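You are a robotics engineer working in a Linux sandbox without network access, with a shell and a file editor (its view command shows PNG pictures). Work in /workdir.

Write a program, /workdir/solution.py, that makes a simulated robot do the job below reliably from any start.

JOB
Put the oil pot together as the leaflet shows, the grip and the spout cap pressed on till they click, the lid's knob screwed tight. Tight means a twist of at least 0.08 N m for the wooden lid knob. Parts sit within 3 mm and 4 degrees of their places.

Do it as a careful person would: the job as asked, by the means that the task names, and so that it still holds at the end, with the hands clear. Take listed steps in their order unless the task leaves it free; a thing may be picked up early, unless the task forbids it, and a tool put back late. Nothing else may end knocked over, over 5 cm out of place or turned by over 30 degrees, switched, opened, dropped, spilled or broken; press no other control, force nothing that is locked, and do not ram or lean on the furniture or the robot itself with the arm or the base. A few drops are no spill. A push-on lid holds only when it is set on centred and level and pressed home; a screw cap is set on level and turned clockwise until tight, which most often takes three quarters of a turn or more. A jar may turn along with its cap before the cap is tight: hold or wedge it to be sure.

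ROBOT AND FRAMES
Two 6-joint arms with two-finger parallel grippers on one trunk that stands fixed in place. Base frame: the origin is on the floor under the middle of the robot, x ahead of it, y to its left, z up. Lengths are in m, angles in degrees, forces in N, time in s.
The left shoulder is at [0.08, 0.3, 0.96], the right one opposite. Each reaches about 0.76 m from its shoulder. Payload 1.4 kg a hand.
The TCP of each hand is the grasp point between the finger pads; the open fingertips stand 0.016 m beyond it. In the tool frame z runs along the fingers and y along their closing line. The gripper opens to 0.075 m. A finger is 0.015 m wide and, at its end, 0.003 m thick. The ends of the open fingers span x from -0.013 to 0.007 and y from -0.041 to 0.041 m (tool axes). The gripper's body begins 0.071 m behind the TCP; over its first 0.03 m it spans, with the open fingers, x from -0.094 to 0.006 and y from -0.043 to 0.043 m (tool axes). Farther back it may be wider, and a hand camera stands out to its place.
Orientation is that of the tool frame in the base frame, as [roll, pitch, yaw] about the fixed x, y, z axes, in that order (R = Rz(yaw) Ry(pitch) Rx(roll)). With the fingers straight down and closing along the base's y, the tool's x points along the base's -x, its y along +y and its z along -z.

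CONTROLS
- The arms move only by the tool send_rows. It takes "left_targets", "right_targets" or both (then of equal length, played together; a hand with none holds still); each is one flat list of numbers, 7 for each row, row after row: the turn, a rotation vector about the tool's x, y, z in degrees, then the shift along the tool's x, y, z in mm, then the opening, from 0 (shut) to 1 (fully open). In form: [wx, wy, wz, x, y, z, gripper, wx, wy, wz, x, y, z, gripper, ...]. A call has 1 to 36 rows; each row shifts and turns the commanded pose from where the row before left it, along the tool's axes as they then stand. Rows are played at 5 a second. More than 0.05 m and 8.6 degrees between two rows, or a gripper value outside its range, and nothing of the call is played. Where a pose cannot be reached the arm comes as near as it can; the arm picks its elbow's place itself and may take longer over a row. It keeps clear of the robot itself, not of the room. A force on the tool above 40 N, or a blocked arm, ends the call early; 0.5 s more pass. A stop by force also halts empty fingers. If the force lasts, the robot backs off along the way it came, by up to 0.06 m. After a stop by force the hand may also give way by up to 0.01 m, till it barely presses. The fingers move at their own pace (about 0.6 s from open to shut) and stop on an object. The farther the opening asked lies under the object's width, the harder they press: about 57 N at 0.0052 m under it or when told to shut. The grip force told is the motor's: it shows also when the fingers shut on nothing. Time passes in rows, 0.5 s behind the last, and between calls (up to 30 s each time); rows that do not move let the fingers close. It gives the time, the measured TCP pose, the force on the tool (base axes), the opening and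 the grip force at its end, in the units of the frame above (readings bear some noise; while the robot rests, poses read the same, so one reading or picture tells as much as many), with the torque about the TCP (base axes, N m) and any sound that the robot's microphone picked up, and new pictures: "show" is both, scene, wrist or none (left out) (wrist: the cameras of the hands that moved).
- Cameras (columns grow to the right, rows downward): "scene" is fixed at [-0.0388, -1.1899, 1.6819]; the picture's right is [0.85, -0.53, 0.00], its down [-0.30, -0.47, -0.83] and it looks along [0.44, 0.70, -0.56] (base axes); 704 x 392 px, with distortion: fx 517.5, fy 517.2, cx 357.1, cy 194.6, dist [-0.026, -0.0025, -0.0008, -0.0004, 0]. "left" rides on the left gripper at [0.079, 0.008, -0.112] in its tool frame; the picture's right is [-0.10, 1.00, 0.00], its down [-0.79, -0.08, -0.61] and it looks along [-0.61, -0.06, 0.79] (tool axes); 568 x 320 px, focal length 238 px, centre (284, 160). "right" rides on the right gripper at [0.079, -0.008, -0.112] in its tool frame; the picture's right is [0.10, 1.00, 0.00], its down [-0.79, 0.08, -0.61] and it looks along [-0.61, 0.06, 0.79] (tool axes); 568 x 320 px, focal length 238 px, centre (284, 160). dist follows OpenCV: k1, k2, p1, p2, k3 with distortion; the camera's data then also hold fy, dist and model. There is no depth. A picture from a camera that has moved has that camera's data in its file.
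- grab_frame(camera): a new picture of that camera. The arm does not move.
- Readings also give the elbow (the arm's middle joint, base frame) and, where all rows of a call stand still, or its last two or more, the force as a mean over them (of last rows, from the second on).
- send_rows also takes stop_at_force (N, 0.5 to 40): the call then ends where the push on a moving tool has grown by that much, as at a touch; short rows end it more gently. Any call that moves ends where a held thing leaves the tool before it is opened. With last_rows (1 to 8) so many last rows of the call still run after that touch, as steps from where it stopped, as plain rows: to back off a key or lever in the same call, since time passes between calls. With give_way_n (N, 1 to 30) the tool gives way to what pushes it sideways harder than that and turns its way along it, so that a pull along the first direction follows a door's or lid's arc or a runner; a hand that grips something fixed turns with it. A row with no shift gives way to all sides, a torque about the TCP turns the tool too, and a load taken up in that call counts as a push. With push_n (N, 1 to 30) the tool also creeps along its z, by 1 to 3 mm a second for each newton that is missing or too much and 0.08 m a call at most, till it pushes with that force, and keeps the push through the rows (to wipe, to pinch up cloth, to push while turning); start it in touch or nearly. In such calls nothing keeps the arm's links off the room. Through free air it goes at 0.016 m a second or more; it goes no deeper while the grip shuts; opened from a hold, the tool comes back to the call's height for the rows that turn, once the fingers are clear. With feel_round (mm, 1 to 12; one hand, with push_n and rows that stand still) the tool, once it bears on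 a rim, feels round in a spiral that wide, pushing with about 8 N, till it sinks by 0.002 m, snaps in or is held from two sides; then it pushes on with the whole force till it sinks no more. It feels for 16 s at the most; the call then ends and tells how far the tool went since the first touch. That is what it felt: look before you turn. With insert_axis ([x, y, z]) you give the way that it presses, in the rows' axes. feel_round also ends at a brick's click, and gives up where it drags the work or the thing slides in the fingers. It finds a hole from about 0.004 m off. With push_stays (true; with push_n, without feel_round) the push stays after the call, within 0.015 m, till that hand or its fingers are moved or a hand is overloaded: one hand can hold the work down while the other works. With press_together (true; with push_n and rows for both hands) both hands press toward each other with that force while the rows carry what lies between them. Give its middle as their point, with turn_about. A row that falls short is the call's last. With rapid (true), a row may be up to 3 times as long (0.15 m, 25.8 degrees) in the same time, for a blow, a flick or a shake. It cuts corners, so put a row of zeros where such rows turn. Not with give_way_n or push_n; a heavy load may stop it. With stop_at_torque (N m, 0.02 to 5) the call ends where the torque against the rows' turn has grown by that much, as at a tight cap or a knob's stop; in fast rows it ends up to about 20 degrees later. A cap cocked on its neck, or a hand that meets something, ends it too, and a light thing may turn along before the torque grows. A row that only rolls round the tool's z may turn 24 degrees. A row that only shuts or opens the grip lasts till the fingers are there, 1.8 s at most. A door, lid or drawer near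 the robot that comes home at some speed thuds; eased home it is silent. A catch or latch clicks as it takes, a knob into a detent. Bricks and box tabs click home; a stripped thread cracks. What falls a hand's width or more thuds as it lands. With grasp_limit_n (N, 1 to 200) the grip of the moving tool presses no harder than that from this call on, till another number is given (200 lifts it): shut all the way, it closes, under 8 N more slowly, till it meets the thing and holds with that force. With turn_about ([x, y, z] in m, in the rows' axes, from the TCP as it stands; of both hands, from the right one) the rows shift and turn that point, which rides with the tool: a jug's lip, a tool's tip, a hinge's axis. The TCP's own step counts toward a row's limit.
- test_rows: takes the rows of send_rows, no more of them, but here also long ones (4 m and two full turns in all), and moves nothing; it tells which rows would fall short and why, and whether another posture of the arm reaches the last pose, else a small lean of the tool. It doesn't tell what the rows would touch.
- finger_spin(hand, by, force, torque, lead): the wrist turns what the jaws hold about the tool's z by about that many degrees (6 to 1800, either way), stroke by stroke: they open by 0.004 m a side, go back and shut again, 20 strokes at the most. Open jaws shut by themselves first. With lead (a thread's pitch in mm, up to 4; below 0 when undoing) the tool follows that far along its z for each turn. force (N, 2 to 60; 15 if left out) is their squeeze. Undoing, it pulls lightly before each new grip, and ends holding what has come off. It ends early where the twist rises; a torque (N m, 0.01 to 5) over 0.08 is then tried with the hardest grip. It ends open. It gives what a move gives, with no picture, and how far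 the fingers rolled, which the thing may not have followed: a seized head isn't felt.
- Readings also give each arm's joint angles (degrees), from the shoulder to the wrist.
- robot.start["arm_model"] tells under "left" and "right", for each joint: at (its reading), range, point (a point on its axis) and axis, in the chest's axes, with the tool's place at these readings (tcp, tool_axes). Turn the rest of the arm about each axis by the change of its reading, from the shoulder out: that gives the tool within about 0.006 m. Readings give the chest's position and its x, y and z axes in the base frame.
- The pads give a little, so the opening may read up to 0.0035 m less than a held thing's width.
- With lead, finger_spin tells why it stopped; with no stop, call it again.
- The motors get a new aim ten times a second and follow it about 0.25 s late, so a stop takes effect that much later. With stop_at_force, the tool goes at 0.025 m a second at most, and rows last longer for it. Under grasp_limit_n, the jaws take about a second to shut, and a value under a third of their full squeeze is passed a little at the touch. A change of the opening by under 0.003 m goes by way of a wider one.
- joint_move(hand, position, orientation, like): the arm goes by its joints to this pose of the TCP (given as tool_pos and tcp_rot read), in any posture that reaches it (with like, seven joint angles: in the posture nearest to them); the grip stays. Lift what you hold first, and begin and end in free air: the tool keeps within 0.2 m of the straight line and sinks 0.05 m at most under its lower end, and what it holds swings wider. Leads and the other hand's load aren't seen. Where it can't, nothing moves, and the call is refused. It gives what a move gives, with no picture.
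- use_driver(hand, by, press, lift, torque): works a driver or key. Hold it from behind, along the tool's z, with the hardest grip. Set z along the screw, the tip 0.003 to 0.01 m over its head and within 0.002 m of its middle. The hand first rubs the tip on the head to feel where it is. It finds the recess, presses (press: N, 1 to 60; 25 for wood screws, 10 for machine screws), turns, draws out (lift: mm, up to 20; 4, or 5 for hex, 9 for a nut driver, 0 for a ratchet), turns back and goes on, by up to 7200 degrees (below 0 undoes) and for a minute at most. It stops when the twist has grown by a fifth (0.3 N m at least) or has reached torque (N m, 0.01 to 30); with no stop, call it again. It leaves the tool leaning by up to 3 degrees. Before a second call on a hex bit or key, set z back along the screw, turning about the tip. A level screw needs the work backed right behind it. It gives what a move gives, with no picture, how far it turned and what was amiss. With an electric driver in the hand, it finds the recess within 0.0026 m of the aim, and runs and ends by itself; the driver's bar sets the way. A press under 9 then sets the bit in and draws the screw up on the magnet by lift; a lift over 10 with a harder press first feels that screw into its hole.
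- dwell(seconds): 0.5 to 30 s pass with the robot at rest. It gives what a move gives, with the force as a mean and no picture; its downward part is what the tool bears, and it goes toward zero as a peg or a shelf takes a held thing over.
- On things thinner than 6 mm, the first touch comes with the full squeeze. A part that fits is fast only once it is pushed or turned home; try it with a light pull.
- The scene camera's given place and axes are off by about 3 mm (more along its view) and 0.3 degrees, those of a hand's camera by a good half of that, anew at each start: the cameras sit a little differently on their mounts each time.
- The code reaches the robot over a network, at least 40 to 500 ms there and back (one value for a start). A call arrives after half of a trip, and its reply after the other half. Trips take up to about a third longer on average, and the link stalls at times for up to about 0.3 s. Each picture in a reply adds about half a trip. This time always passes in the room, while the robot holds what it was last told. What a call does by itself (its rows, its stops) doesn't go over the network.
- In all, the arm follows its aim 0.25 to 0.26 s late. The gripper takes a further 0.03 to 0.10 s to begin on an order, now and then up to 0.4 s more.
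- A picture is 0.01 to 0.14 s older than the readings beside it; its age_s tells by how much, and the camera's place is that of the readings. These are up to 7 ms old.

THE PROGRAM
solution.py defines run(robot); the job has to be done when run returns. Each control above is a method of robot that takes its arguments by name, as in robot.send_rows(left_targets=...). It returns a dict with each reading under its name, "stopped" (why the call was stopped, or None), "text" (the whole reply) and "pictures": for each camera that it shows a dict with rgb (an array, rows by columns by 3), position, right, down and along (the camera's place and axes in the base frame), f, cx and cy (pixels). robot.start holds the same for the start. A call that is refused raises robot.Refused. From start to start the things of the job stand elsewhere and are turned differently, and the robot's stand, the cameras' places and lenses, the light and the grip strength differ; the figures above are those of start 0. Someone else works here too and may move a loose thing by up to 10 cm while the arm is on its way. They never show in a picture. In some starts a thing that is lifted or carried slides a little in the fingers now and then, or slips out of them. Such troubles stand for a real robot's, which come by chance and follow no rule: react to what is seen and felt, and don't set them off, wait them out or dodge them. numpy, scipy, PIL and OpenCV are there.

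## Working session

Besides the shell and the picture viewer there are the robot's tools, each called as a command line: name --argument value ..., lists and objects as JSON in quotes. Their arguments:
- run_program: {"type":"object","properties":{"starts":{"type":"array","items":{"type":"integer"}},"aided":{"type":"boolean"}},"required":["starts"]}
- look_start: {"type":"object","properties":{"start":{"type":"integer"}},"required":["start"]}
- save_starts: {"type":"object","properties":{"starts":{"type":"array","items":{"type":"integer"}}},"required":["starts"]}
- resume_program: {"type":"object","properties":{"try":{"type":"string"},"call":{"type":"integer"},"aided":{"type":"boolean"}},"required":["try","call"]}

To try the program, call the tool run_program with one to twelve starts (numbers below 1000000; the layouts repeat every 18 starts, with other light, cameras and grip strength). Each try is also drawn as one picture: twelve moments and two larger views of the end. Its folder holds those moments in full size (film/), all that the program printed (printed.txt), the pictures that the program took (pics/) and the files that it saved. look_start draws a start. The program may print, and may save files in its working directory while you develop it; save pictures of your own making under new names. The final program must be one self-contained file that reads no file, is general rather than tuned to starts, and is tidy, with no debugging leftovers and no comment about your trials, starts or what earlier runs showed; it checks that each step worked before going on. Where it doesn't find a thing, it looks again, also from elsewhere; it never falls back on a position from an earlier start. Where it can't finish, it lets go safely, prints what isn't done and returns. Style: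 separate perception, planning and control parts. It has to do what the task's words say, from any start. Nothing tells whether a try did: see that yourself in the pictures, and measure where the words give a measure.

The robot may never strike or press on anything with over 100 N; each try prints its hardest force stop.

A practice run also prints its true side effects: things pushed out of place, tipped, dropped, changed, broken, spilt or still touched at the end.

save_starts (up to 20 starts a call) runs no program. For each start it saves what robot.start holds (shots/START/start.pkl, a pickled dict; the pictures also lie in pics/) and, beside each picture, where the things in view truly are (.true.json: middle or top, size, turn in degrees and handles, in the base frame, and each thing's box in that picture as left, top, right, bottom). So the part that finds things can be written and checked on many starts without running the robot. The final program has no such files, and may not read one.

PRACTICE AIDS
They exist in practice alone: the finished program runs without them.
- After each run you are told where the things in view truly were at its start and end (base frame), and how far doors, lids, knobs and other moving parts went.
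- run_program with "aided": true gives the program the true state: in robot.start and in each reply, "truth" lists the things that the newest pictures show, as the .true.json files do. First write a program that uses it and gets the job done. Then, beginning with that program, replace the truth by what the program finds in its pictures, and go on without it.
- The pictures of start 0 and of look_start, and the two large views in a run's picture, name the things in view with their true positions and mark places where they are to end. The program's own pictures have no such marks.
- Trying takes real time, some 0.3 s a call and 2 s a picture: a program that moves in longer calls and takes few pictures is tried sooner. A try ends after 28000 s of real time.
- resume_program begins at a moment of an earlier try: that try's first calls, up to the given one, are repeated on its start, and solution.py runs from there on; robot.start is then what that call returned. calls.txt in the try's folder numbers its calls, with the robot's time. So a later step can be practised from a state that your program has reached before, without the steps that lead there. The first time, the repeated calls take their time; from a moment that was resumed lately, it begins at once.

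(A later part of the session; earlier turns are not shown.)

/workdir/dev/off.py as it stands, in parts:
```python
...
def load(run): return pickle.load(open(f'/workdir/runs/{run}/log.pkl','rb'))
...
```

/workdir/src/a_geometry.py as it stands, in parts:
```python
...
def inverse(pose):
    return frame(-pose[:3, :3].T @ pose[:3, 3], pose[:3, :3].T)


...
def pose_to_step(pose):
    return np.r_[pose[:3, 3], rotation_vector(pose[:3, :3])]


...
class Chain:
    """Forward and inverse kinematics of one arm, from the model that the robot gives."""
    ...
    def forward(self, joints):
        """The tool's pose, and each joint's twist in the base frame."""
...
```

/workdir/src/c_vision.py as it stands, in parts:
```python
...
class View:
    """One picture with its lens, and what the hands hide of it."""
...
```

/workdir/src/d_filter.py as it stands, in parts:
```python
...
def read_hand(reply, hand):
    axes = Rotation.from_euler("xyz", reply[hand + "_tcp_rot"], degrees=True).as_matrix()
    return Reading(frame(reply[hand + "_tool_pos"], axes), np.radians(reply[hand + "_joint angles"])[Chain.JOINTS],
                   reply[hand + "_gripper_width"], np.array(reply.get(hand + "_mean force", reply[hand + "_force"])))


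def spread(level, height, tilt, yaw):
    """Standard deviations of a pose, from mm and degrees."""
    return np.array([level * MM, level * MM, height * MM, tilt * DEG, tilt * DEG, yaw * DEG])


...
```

View /workdir/pics/a.png

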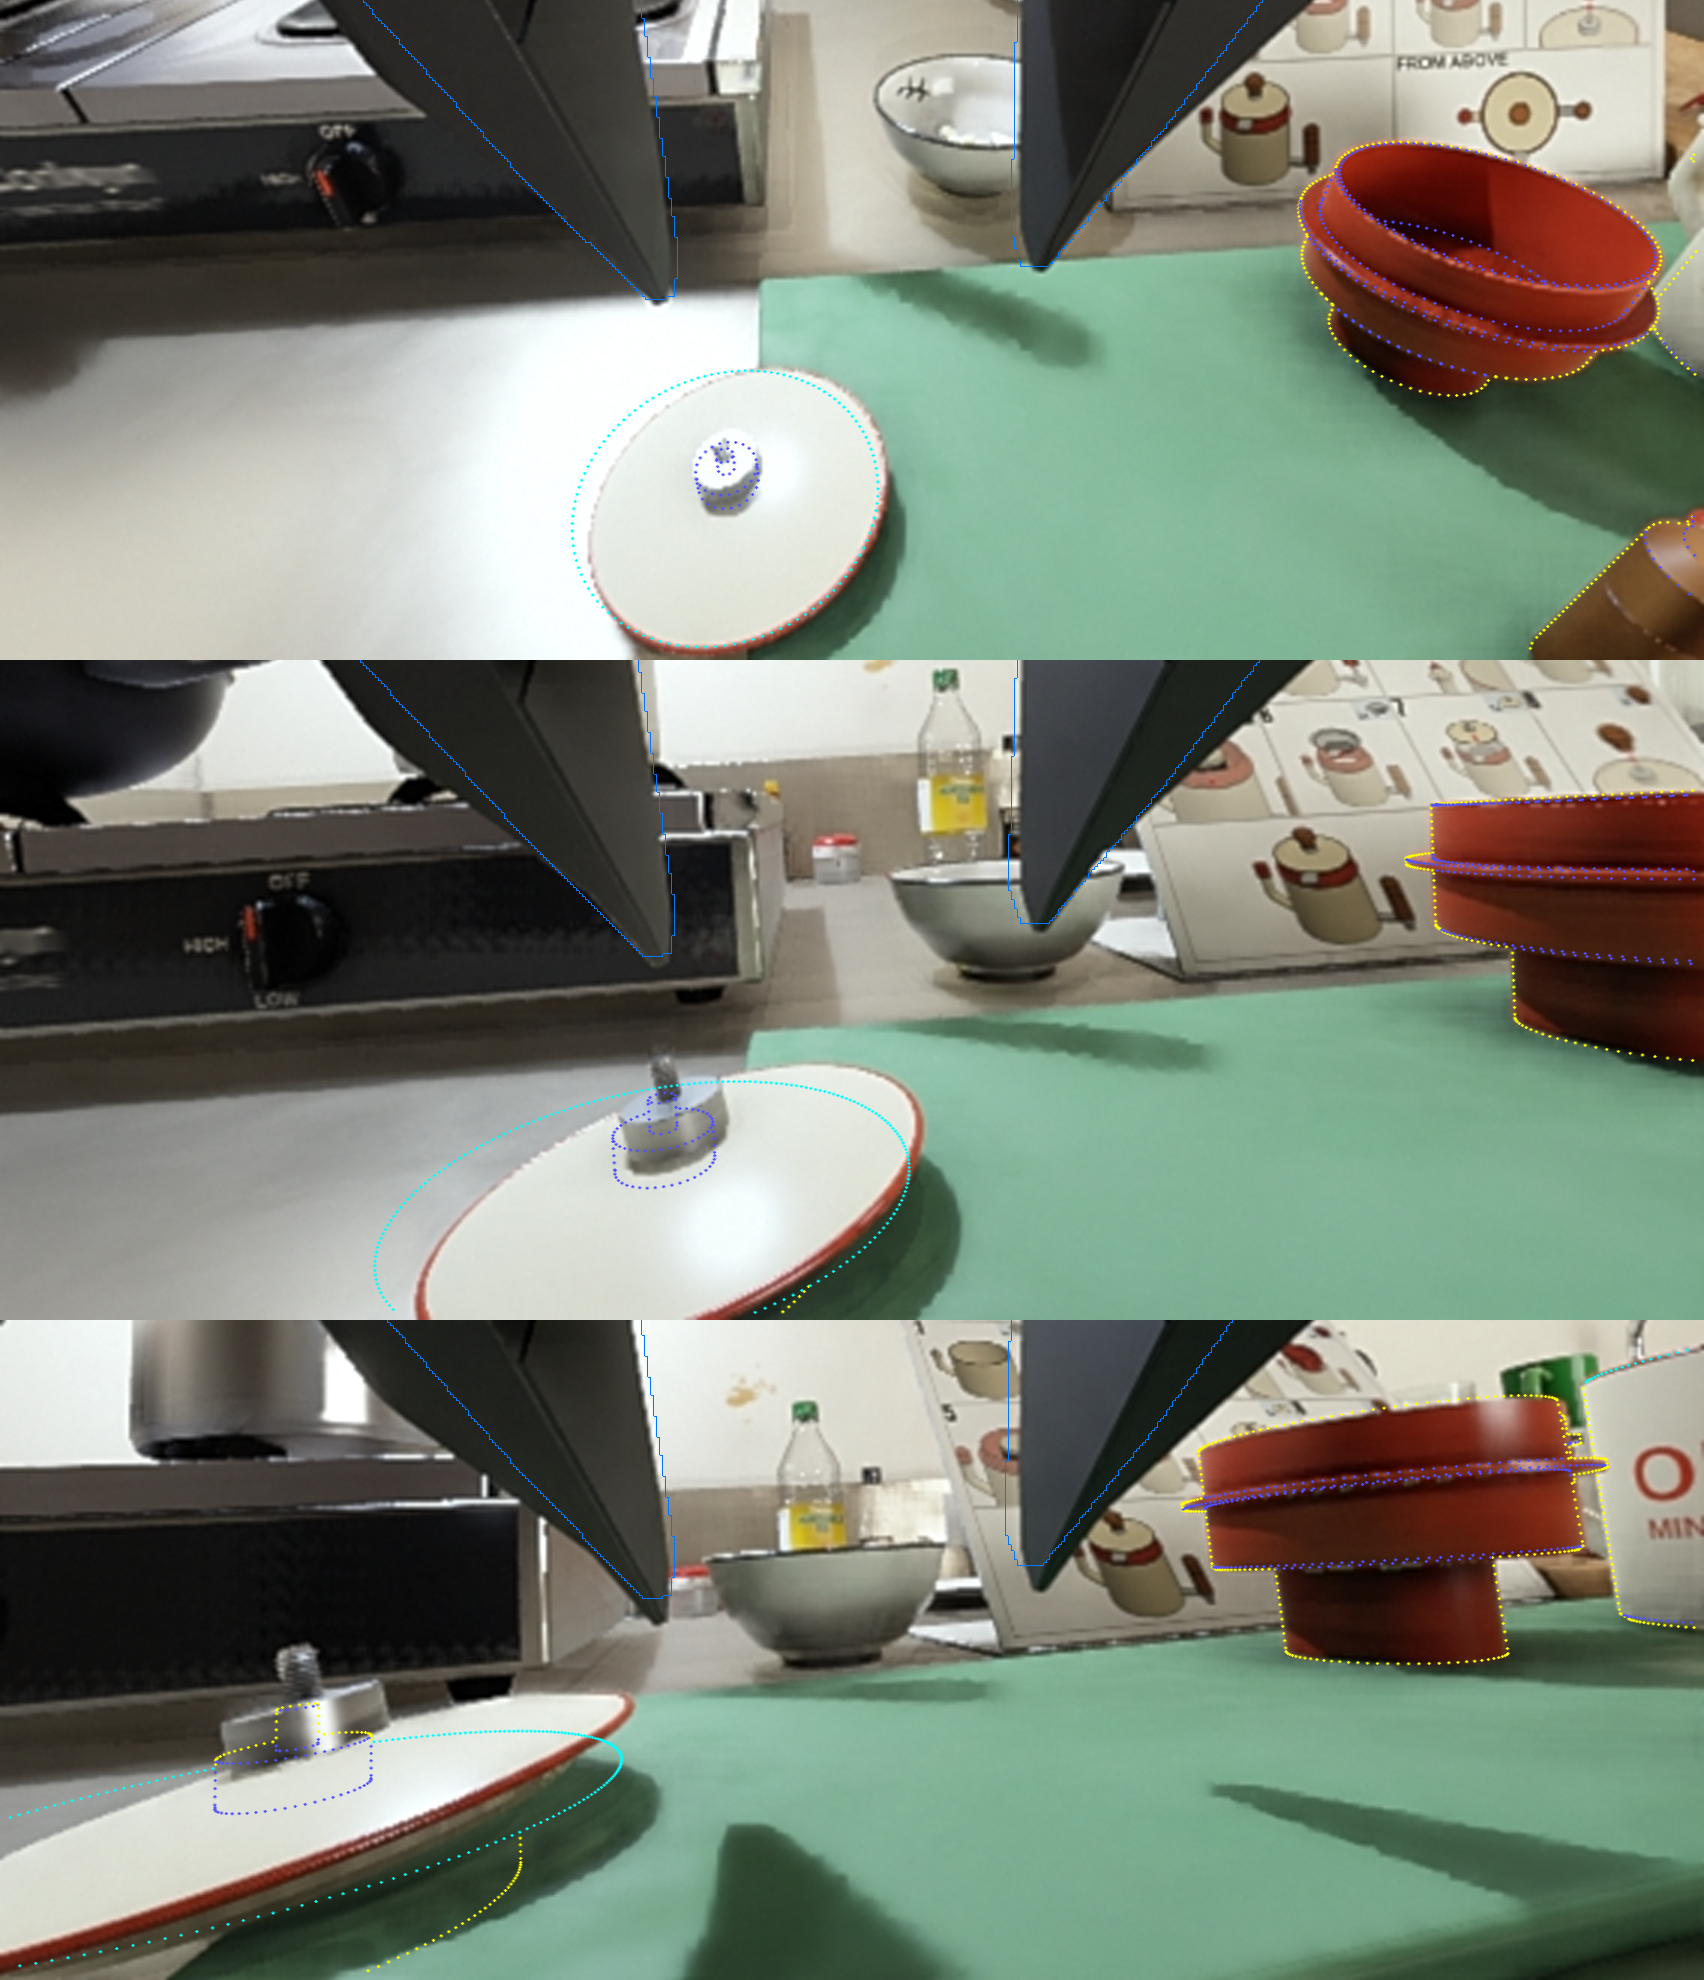

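```bash
cd /workdir && cat > dev/t2.py <<'EOF'
exec(open('/workdir/dev/off.py').read())
L=load('005_start4')
for i,r in enumerate(L):
    for c,p in (r.get('pictures') or {}).items():
        if c=='scene': continue
        rd={h:read_hand(r,h) for h in HANDS}; v=View(c,p,rd); ch=Chain(L[0],c)
        print(i,c,pose_to_step(inverse(rd[c].pose)@v.told_pose)/spread(1,1,1,1),p['age_s'],pose_to_step(inverse(rd[c].pose)@ch.forward(rd[c].joints)[0])/spread(1,1,1,1),rd[c].joints/DEG)
print([t for t in L[72]['truth'] if 'lid' in t['name']])
EOF
python3 dev/t2.py
```

```text
0 right [  78.7    -8.39 -111.97  -30.51  -27.71   81.04] 0.05 [-0.06 -0.18  0.01 -0.02  0.    0.02] [23.8  4.9 87.8 88.7 89.7 23.5]
0 left [  78.27    7.66 -112.02  -28.47  -31.43   91.66] 0.036 [-0.35  0.07 -0.34 -0.   -0.1  -0.09] [ 0.1  5.1 87.2 87.4 89.7 -0.2]
2 left [  78.32    7.45 -111.53  -28.45  -31.39   91.66] 0.035 [-0.12  0.12  0.02  0.04  0.01 -0.09] [-21.9  -3.  102.3  75.3  90.1  -1.6]
4 right [  78.81   -7.98 -111.67  -30.53  -27.79   81.06] 0.029 [ 0.02  0.04 -0.26  0.05 -0.09  0.01] [-22.   -2.9 102.4  75.4  90.1  -1.7]
5 right [  79.24   -8.32 -112.02  -30.59  -27.7    81.02] 0.043 [-0.05 -0.34 -0.28 -0.   -0.1   0.02] [23.9 14.5 92.6 73.  90.  -1.3]
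6 right [  79.08   -7.99 -111.91  -30.48  -27.72   81.08] 0.048 [ 0.07  0.15 -0.19 -0.    0.01  0.02] [28.  29.1 83.6 67.3 89.9  2.7]
7 right [  79.51   -8.32 -112.09  -30.63  -27.71   81.07] 0.053 [ 0.12 -0.18 -0.07 -0.01 -0.    0.05] [ 28.5   8.2 115.4  31.5  90.8   3.3]
8 right [  79.65   -7.99 -112.17  -30.62  -27.67   81.07] 0.024 [-0.15 -0.01 -0.39 -0.05 -0.05  0.  ] [ 25.3  10.6 110.5  40.5  72.7 -41.7]
9 right [  79.56   -7.46 -112.25  -30.57  -27.73   81.05] 0.029 [ 0.05  0.09 -0.35  0.04 -0.02  0.05] [ 15.6   1.7 131.2  12.8  51.8 -42.1]
10 right [  78.96   -8.33 -111.97  -30.54  -27.66   81.08] 0.032 [-0.39 -0.13 -0.28 -0.04 -0.02  0.02] [ 28.6  11.1 108.5  40.2  91.    3.1]
11 right [  79.18   -8.01 -112.08  -30.55  -27.73   81.04] 0.046 [ 0.18 -0.17 -0.38  0.03  0.03 -0.05] [ 36.4   7.2 116.   34.7 118.1  50.7]
12 right [  79.13   -8.   -112.09  -30.54  -27.71   81.07] 0.05 [-0.27 -0.33 -0.19  0.05 -0.06  0.06] [ 28.9   9.9 105.1  44.7  91.6   3.7]
13 right [  79.18   -7.73 -111.78  -30.53  -27.73   81.08] 0.031 [ 0.05 -0.19 -0.19  0.07  0.    0.11] [18.4 50.  44.5 64.9 89.7 -1.4]
14 right [  79.43   -8.11 -112.46  -30.56  -27.7    81.06] 0.025 [ 0.2  -0.45 -0.6   0.07  0.04  0.02] [ 13.8  40.9  66.7  46.5  65.8 -40.4]
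15 right [  79.56   -7.72 -112.37  -30.6   -27.59   81.07] 0.03 [ 0.17 -0.14 -0.51 -0.01  0.05  0.03] [  8.8  37.7  77.8  35.2  47.8 -49.5]
16 right [  79.26   -7.88 -111.94  -30.53  -27.77   81.06] 0.053 [ 0.04 -0.12 -0.16  0.05 -0.02 -0.  ] [18.2 44.1 55.3 55.1 89.  -2. ]
56 right [  79.     -8.19 -112.04  -30.56  -27.7    81.05] 0.033 [-0.11 -0.23 -0.66 -0.02 -0.05  0.02] [-8.9 34.4 94.1 51.  89.6 -8.7]
57 right [  79.02   -8.21 -111.98  -30.55  -27.75   81.  ] 0.048 [ 0.11 -0.63 -0.3   0.06 -0.02  0.02] [-8.9 34.5 94.1 51.  89.8 -8.9]
58 right [  79.12   -8.   -111.66  -30.58  -27.75   81.04] 0.052 [ 0.43  0.3  -0.01 -0.04 -0.01  0.02] [-8.8 34.5 94.2 50.9 89.9 -8.8]
59 right [  78.98   -8.24 -111.68  -30.63  -27.71   81.01] 0.023 [ 0.27 -0.13 -0.2  -0.02 -0.01  0.02] [-8.9 34.8 94.  51.3 89.9 -8.8]
62 right [  79.21   -8.27 -111.84  -30.57  -27.77   81.  ] 0.044 [-0.11 -0.41 -0.4   0.   -0.1   0.01] [-46.1   5.8  98.1  70.8  89.9  -1.1]
63 right [  79.21   -8.47 -111.83  -30.65  -27.72   81.01] 0.049 [ 0.34 -0.21 -0.03 -0.01  0.   -0.09] [-46.    5.8  98.2  70.8  90.   -1.1]
64 right [  79.23   -8.31 -111.83  -30.62  -27.76   81.09] 0.04 [ 0.34 -0.21 -0.03 -0.    0.    0.01] [-46.    5.8  98.2  70.8  90.   -1.1]
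65 right [  79.3    -8.24 -111.83  -30.62  -27.76   81.09] 0.054 [ 0.34 -0.21 -0.03 -0.    0.    0.01] [-46.    5.8  98.2  70.8  90.   -1.1]
66 left [  78.13    7.54 -111.84  -28.46  -31.34   91.68] 0.044 [-0.36 -0.05 -0.01  0.01  0.   -0.09] [-22.   -2.9 102.1  75.4  89.9  -1.9]
67 left [  78.18    7.67 -111.94  -28.46  -31.35   91.7 ] 0.049 [-0.29  0.37 -0.02 -0.09  0.01 -0.09] [-22.   -2.9 102.1  75.4  90.   -1.9]
68 left [  78.22    7.58 -111.94  -28.46  -31.35   91.71] 0.03 [-0.29  0.37 -0.02 -0.09  0.01 -0.09] [-22.   -2.9 102.1  75.4  90.   -1.9]
69 left [  78.22    7.58 -111.94  -28.46  -31.36   91.71] 0.024 [-0.29  0.37 -0.02 -0.09  0.01 -0.09] [-22.   -2.9 102.1  75.4  90.   -1.9]
70 left [  78.7     7.41 -111.59  -28.51  -31.36   91.73] 0.039 [ 0.59 -0.42  0.17 -0.03  0.1   0.01] [ -0.3   6.1 104.1  50.   89.7  -0.1]
71 left [  78.82    7.5  -111.43  -28.44  -31.32   91.72] 0.054 [-0.51 -0.2  -0.28  0.01  0.    0.  ] [  0.    0.1 146.6 -17.1  90.    0. ]
72 left [  78.74    8.06 -111.14  -28.47  -31.38   91.73] 0.027 [-0.85 -0.26 -0.04  0.07 -0.1   0.09] [  8.7  10.4 153.3 -42.   89.   -0.3]
73 left [  79.25    8.08 -111.78  -28.54  -31.29   91.74] 0.032 [ 0.46 -0.62  0.05  0.01  0.08 -0.06] [ 10.1  18.9 133.8 -24.1  66.1 -18. ]
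74 left [  78.83    8.4  -111.63  -28.47  -31.34   91.69] 0.038 [-0.43 -0.25 -0.01  0.03 -0.03 -0.01] [ 12.    8.8 110.9  19.2  70.5 -20. ]
75 left [  79.23    8.76 -111.69  -28.47  -31.43   91.74] 0.051 [-0.22 -0.43  0.22  0.12 -0.01  0.09] [ 33.    5.5 103.2  36.8  58.9 -36.8]
78 left [  79.05    8.66 -111.84  -28.46  -31.33   91.75] 0.05 [-0.26 -0.2  -0.39  0.    0.02 -0.03] [ 32.9   5.4 103.2  36.8  58.9 -36.7]
79 left [  78.99    8.6  -111.89  -28.52  -31.27   91.74] 0.039 [-0.29  0.4  -0.04 -0.06  0.06  0.02] [ 19.   -7.9 105.7  54.5  49.8 -50.5]
[{'name': 'oil pot lid', 'centre': [0.453, 0.342, 0.805], 'size': [0.112, 0.112, 0.035], 'yaw': -108.0, 'tilt': 10, 'foot_top_z': [0.775, 0.834]}, {'name': 'wooden lid knob', 'centre': [0.47, -0.458, 0.801], 'size': [0.034, 0.033, 0.026], 'yaw': 145.0, 'tilt': 0, 'foot_top_z': [0.788, 0.814]}]
```

```bash
cd /workdir && ls -la . dev src runs && wc -l src/*.py dev/*.py
```

```text
.:
total 48
drwxr-xr-x  8 agent agent 4096 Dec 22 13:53 .
drwxr-xr-x 22 root  root  4096 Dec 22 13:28 ..
drwxr-xr-x  2 agent agent 4096 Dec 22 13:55 dev
-rwxr-xr-x  1 agent agent  811 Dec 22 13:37 mont.py
drwxr-xr-x  2 agent agent 4096 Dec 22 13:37 pics
drwxr-xr-x  8 agent agent 4096 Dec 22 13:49 runs
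drwxr-xr-x 20 agent agent 4096 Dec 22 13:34 shots
-rw-r--r--  1 agent agent 4620 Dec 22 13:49 solution.py
drwxr-xr-x  2 agent agent 4096 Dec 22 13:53 src
drwxr-xr-x  3 agent agent 4096 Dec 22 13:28 start0

dev:
total 72
drwxr-xr-x 2 agent agent 4096 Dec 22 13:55 .
drwxr-xr-x 8 agent agent 4096 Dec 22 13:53 ..
-rw-r--r-- 1 agent agent 4698 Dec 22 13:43 ba0.py
-rw-r--r-- 1 agent agent 3567 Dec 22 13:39 base0.py
-rw-r--r-- 1 agent agent 1558 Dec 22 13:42 boxfit.py
-rw-r--r-- 1 agent agent 1624 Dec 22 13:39 e1.py
-rw-r--r-- 1 agent agent 2133 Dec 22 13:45 e2.py
-rw-r--r-- 1 agent agent 1053 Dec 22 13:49 e3.py
-rw-r--r-- 1 agent agent 1307 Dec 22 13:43 fit0.py
-rw-r--r-- 1 agent agent 5545 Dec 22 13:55 geo.py
-rw-r--r-- 1 agent agent 2793 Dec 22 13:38 kin.py
-rwxr-xr-x 1 agent agent 1076 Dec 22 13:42 lm.py
-rw-r--r-- 1 agent agent 1781 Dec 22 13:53 off.py
-rw-r--r-- 1 agent agent 1085 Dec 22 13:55 par.json
-rw-r--r-- 1 agent agent 1901 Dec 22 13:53 t1.py
-rw-r--r-- 1 agent agent  492 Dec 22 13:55 t2.py

runs:
total 32
drwxr-xr-x 8 agent agent 4096 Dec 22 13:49 .
drwxr-xr-x 8 agent agent 4096 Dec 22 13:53 ..
drwxr-xr-x 4 agent agent 4096 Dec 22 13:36 002_start0
drwxr-xr-x 3 agent agent 4096 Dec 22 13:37 003_start4
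drwxr-xr-x 4 agent agent 4096 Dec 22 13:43 004_start2
drwxr-xr-x 4 agent agent 4096 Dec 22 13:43 004_start5
drwxr-xr-x 4 agent agent 4096 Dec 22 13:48 005_start4
drwxr-xr-x 4 agent agent 4096 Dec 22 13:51 006_start4

src:
total 44
drwxr-xr-x 2 agent agent  4096 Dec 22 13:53 .
drwxr-xr-x 8 agent agent  4096 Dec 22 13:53 ..
-rw-r--r-- 1 agent agent 10013 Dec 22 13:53 a_geometry.py
-rw-r--r-- 1 agent agent  1527 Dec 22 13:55 b_shapes.py
-rw-r--r-- 1 agent agent 10977 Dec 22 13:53 c_vision.py
-rw-r--r-- 1 agent agent  7095 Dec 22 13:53 d_filter.py
  244 src/a_geometry.py
   20 src/b_shapes.py
  208 src/c_vision.py
  149 src/d_filter.py
   69 dev/ba0.py
   74 dev/base0.py
   30 dev/boxfit.py
   26 dev/e1.py
   33 dev/e2.py
   20 dev/e3.py
   25 dev/fit0.py
   65 dev/geo.py
   55 dev/kin.py
   22 dev/lm.py
   26 dev/off.py
   29 dev/t1.py
    8 dev/t2.py
 1103 total
```

```bash
cd /workdir && cat src/a_geometry.py src/b_shapes.py
```

```text
"""Assemble the strainer oil pot in the leaflet's order.

Geometry:   rigid transforms, the arms' kinematics and the shapes of the parts.
Perception: fits the shapes to picture edges; one filter holds the parts' poses and the arms' errors.
Planning:   chooses hands, grasps and paths that are in reach and clear of things.
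Control:    moves the hands, and carries out and checks the steps of the job.
"""
import itertools
from collections import namedtuple

import cv2
import numpy as np
from scipy.ndimage import gaussian_filter1d, maximum_filter1d
from scipy.spatial.transform import Rotation

# ======================================================================================
# Geometry
# ======================================================================================

MM = 0.001
DEG = np.pi / 180
UP = np.array([0.0, 0.0, 1.0])
HANDS = ("left", "right")
FULL_OPENING = 0.075
BOARD_TOP = 0.788


def skew(v):
    return np.array([[0.0, -v[2], v[1]], [v[2], 0.0, -v[0]], [-v[1], v[0], 0.0]])


def rotation(vector):
    return cv2.Rodrigues(np.asarray(vector, float))[0]


def rotation_vector(matrix):
    return Rotation.from_matrix(matrix).as_rotvec()


def frame(position=(0.0, 0.0, 0.0), axes=np.eye(3)):
    pose = np.eye(4)
    pose[:3, :3], pose[:3, 3] = axes, position
    return pose


def upright(position, yaw=0.0):
    return frame(position, rotation(UP * yaw))


def inverse(pose):
    return frame(-pose[:3, :3].T @ pose[:3, 3], pose[:3, :3].T)


def apply(pose, points):
    return np.asarray(points) @ pose[:3, :3].T + pose[:3, 3]


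def step_to_pose(step):
    return frame(step[:3], rotation(step[3:]))


def pose_to_step(pose):
    return np.r_[pose[:3, 3], rotation_vector(pose[:3, :3])]


def adjoint(pose):
    """Carries a small shift and turn from the pose's own axes to those of its parent."""
    axes = pose[:3, :3]
    return np.block([[axes, skew(pose[:3, 3]) @ axes], [np.zeros((3, 3)), axes]])


def shifted(pose, shift):
    return frame(pose[:3, 3] + shift, pose[:3, :3])


def raised(pose, height):
    return shifted(pose, UP * height)


def yaw_of(pose):
    return np.arctan2(pose[1, 0] - pose[0, 1], pose[0, 0] + pose[1, 1])


def tilt_of(pose):
    return np.arccos(np.clip(pose[2, 2], -1, 1))


def wrapped(angle):
    return (angle + np.pi) % (2 * np.pi) - np.pi


def length(vectors):
    return np.linalg.norm(vectors, axis=-1)


def other_hand(hand):
    return HANDS[1 - HANDS.index(hand)]


class Chain:
    """Forward and inverse kinematics of one arm, from the model that the robot gives."""

    JOINTS = [0, 1, 3, 4, 5, 6]

    def __init__(self, start, hand):
        model = start["arm_model"][hand]
        chest = frame(start["chest position"], np.transpose(start["chest axes"]))
        self.home = np.radians(model["at"])[self.JOINTS]
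        self.limits = np.radians(model["range"])[self.JOINTS]
        self.limits[2, 0] = 18 * DEG  # the elbow stays short of straight
        self.points = apply(chest, model["point"])[self.JOINTS]
        axes = np.array(model["axis"])[self.JOINTS] @ chest[:3, :3].T
        self.axes = axes / length(axes)[:, None]
        tool = chest @ frame(model["tcp"], np.transpose(model["tool_axes"]))
        self.tool = step_to_pose(pose_to_step(tool))
        self.base = self.points[0]

    def forward(self, joints):
        """The tool's pose, and each joint's twist in the base frame."""
        turn, shift = np.eye(3), np.zeros(3)
        points, axes = np.empty((6, 3)), np.empty((6, 3))
        for i in range(6):
            points[i], axes[i] = turn @ self.points[i] + shift, turn @ self.axes[i]
            turn = turn @ rotation(self.axes[i] * (joints[i] - self.home[i]))
            shift = points[i] - turn @ self.points[i]
        return frame(shift, turn) @ self.tool, np.vstack([np.cross(points, axes).T, axes.T])

    def bearing(self, point):
        return np.arctan2(point[1] - self.base[1], point[0] - self.base[0])

    def solve(self, pose, seed=None):
        """Joint angles that give this pose, or None."""
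        if seed is None:
            seed = np.r_[self.bearing(pose[:3, 3]) * self.axes[0, 2], np.radians([25, 80, 50, 90, 0])]
        joints, last = seed, np.inf
        for _ in range(30):
            now, twists = self.forward(joints)
            turn = cv2.Rodrigues(pose[:3, :3] @ now[:3, :3].T)[0].ravel()
            error = np.r_[pose[:3, 3] - now[:3, 3], 0.2 * turn]
            if length(error) < 5e-5:
                return joints
            if length(error) > 0.97 * last:
                break
            last = length(error)
            jacobian = np.vstack([twists[:3] - skew(now[:3, 3]) @ twists[3:], 0.2 * twists[3:]])
            step = np.linalg.solve(jacobian.T @ jacobian + 1e-5 * np.eye(6), jacobian.T @ error)
            joints = np.clip(joints + step * min(1, 0.5 / np.abs(step).max()), *self.limits.T)
        return None


BOARD, RED, WOOD, CREAM, STEEL, BLACK = range(6)


class Shape:
    """A part as turned profiles about upright axes, level plates and a thin red ring, given in mm.

    The part's origin is the middle of its foot. A profile is (x of its axis, corners); it runs
    outward along the bottom and back along the top, each corner being (radius, height, material
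    of the face that ends there). A plate is (x from, x to, y from, y to, height).
    A ring is (radius, height, width).
    """

    def __init__(self, profiles, plates=(), ring=None):
        faces = [(x, a[0], a[1], b[0] - a[0], b[1] - a[1] or 0.05, b[2])
                 for x, corners in profiles for a, b in zip(corners, corners[1:])]
        self.x, self.r, self.z, self.dr, self.dz = np.array(faces)[:, :5].T * MM
        self.material = np.array(faces)[:, 5].astype(int)
        self.plates = np.reshape(plates, (-1, 5)) * MM
        self.ring = None if ring is None else np.array(ring) * MM
        self.radius = self.r.max()
        self.height = (self.z + self.dz).max()
        self.extent = max((np.abs(self.x) + self.r).max(), np.abs(self.plates[:, :4]).max(initial=0) + MM)

    def cast(self, origin, rays):
        """How far along each ray it first meets the shape, and the material there."""
        depth, material = np.full(len(rays), np.inf), np.full(len(rays), BOARD)
        to_middle = UP * self.height / 2 - origin
        close = length(np.cross(rays, to_middle)) < length(rays) * np.hypot(self.extent, self.height / 2)
        if not close.any():
            return depth, material
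        dx, dy, dz = rays[close].T[:, :, None]
        ox, oy, oz = origin[0] - self.x, origin[1], origin[2] - self.z
        slope = self.dr / self.dz
        radius = self.r + slope * oz
        a = dx * dx + dy * dy - (slope * dz) ** 2
        b = ox * dx + oy * dy - radius * slope * dz
        with np.errstate(invalid="ignore", divide="ignore"):
            root = np.sqrt(b * b - a * (ox * ox + oy * oy - radius * radius))
            t = np.stack([(-b - root) / a, (-b + root) / a])
            along = (oz + t * dz) / self.dz
            t = np.where((t > 0) & (along >= 0) & (along <= 1), t, np.inf).min(0)
            flat = (self.plates[:, 4] - origin[2]) / dz
        px, py = origin[0] + flat * dx, origin[1] + flat * dy
        x0, x1, y0, y1 = self.plates[:, :4].T
        t = np.hstack([t, np.where((flat > 0) & (px > x0) & (px < x1) & (py > y0) & (py < y1), flat, np.inf)])
        depth[close] = t.min(1)
        material[close] = np.r_[self.material, [STEEL] * len(self.plates)][t.argmin(1)]
        return depth, np.where(np.isfinite(depth), material, BOARD)

    def outline(self, eye, spacing):
        """Points and tangents of all that may show as an edge from the eye, and which lie on the ring."""
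        normal = np.stack([self.dz, -self.dr]) / np.hypot(self.dr, self.dz)
        pieces = []

        def circle(x, r, z):
            angle = np.linspace(0, 2 * np.pi, max(8, int(2 * np.pi * r / spacing)), endpoint=False)
            out = np.c_[np.cos(angle), np.sin(angle), 0 * angle]
            return r * out + [x, 0, z], out

        def line(a, b):
            count = int(round(length(b - a) / spacing))
            share = (np.arange(count)[:, None] + 0.5) / max(count, 1)
            pieces.append((a + share * (b - a), np.tile((b - a) / length(b - a), (count, 1))))

        for i, (x, r, z) in enumerate(zip(self.x, self.r, self.z)):
            if r > 0 and (self.ring is None or length(self.ring[:2] - [r, z]) > self.ring[2]):
                points, out = circle(x, r, z)
                outward, upward = ((eye - points) * out).sum(1), eye[2] - z
                before, after = (normal[0, k] * outward + normal[1, k] * upward > 0 for k in (i - 1, i))
                marked = self.material[i] != self.material[i - 1] or normal[:, i] @ normal[:, i - 1] < 0.85
                keep = (before != after) | (before & marked)
                pieces.append((points[keep], np.cross(UP, out[keep])))
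            if abs(normal[0, i]) > 0.05:
                cosine = (r - normal[1, i] * (eye[2] - z) / normal[0, i]) / np.hypot(eye[0] - x, eye[1])
                for side in (-1, 1) if abs(cosine) < 1 else ():
                    angle = np.arctan2(eye[1], eye[0] - x) + side * np.arccos(cosine)
                    out = np.array([np.cos(angle), np.sin(angle), 0])
                    line(r * out + [x, 0, z], (r + self.dr[i]) * out + [x, 0, z + self.dz[i]])
        for x0, x1, y0, y1, z in self.plates:
            corners = np.array([[x0, y0, z], [x1, y0, z], [x1, y1, z], [x0, y1, z]])
            for k in range(4):
                line(corners[k - 1], corners[k])
        plain = sum(len(piece[0]) for piece in pieces)
        if self.ring is not None:
            points, out = circle(0, *self.ring[:2])
            pieces.append((points, np.cross(UP, out)))
        points, tangents = (np.vstack(column) for column in zip(*pieces))
        return points, tangents, np.arange(len(points)) >= plain


def profile(material, *corners, x=0):
    return x, [(corner + (material,))[:3] for corner in corners]


SHAPES = {
    "pot": Shape([profile(CREAM, (0, 0), (55, 0), (57, 2), (57, 99), (55, 99), (55, 3), (0, 3)),
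                  profile(STEEL, (0, 0), (7, 0), (7, 16), (12, 16), (12, 22), (5, 22), (5, 61),
                          (4, 62), (0, 62), x=96),
                  profile(CREAM, (0, 60), (7, 60), (7, 78), (11, 78), (11, 82), (7, 82), (7, 91.5),
                          (5.8, 93), (4.4, 93), (0, 93, BLACK), x=-84)],
                 plates=[(57, 88, -8, 8, 21)], ring=(56.5, 99, 3)),
    "cup": Shape([profile(RED, (0, 0), (31, 0), (31, 32), (51, 32), (52, 33), (52, 56), (60, 56), (60, 58),
                          (52, 58), (52, 78), (50.5, 78), (50.5, 34), (29.5, 33.5), (29.5, 2), (0, 2))]),
    "lid": Shape([profile(CREAM, (0, 0), (36, 0), (36, 18), (55.3, 18), (11, 20), (11, 28, STEEL), (3, 28, STEEL),
                          (3, 35, STEEL), (0, 35, STEEL))], ring=(55.3, 18, 2)),
    "strainer": Shape([profile(STEEL, (0, 0), (31, 0), (49, 23.5), (55.5, 23.5), (55.5, 25), (47, 25), (30, 2), (0, 2))],
                      plates=[(-11, 11, -82.5, -54, 25)]),
    "cartridge": Shape([profile(CREAM, (0, 0), (26, 0), (28, 2), (28, 7), (28, 33, BLACK), (28, 39), (26.5, 42),
                                (0, 42))]),
    "grip": Shape([profile(WOOD, (0, 0), (13.7, 0), (13.7, 60), (9, 66), (0, 66))]),
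    "knob": Shape([profile(WOOD, (0, 0), (11, 0), (11, 12), (16.8, 13), (16.8, 22), (12.5, 26), (0, 26))]),
    "cap": Shape([profile(RED, (0, 0), (10.8, 0), (10.8, 16.5), (9.5, 18), (0, 18))]),
}
```

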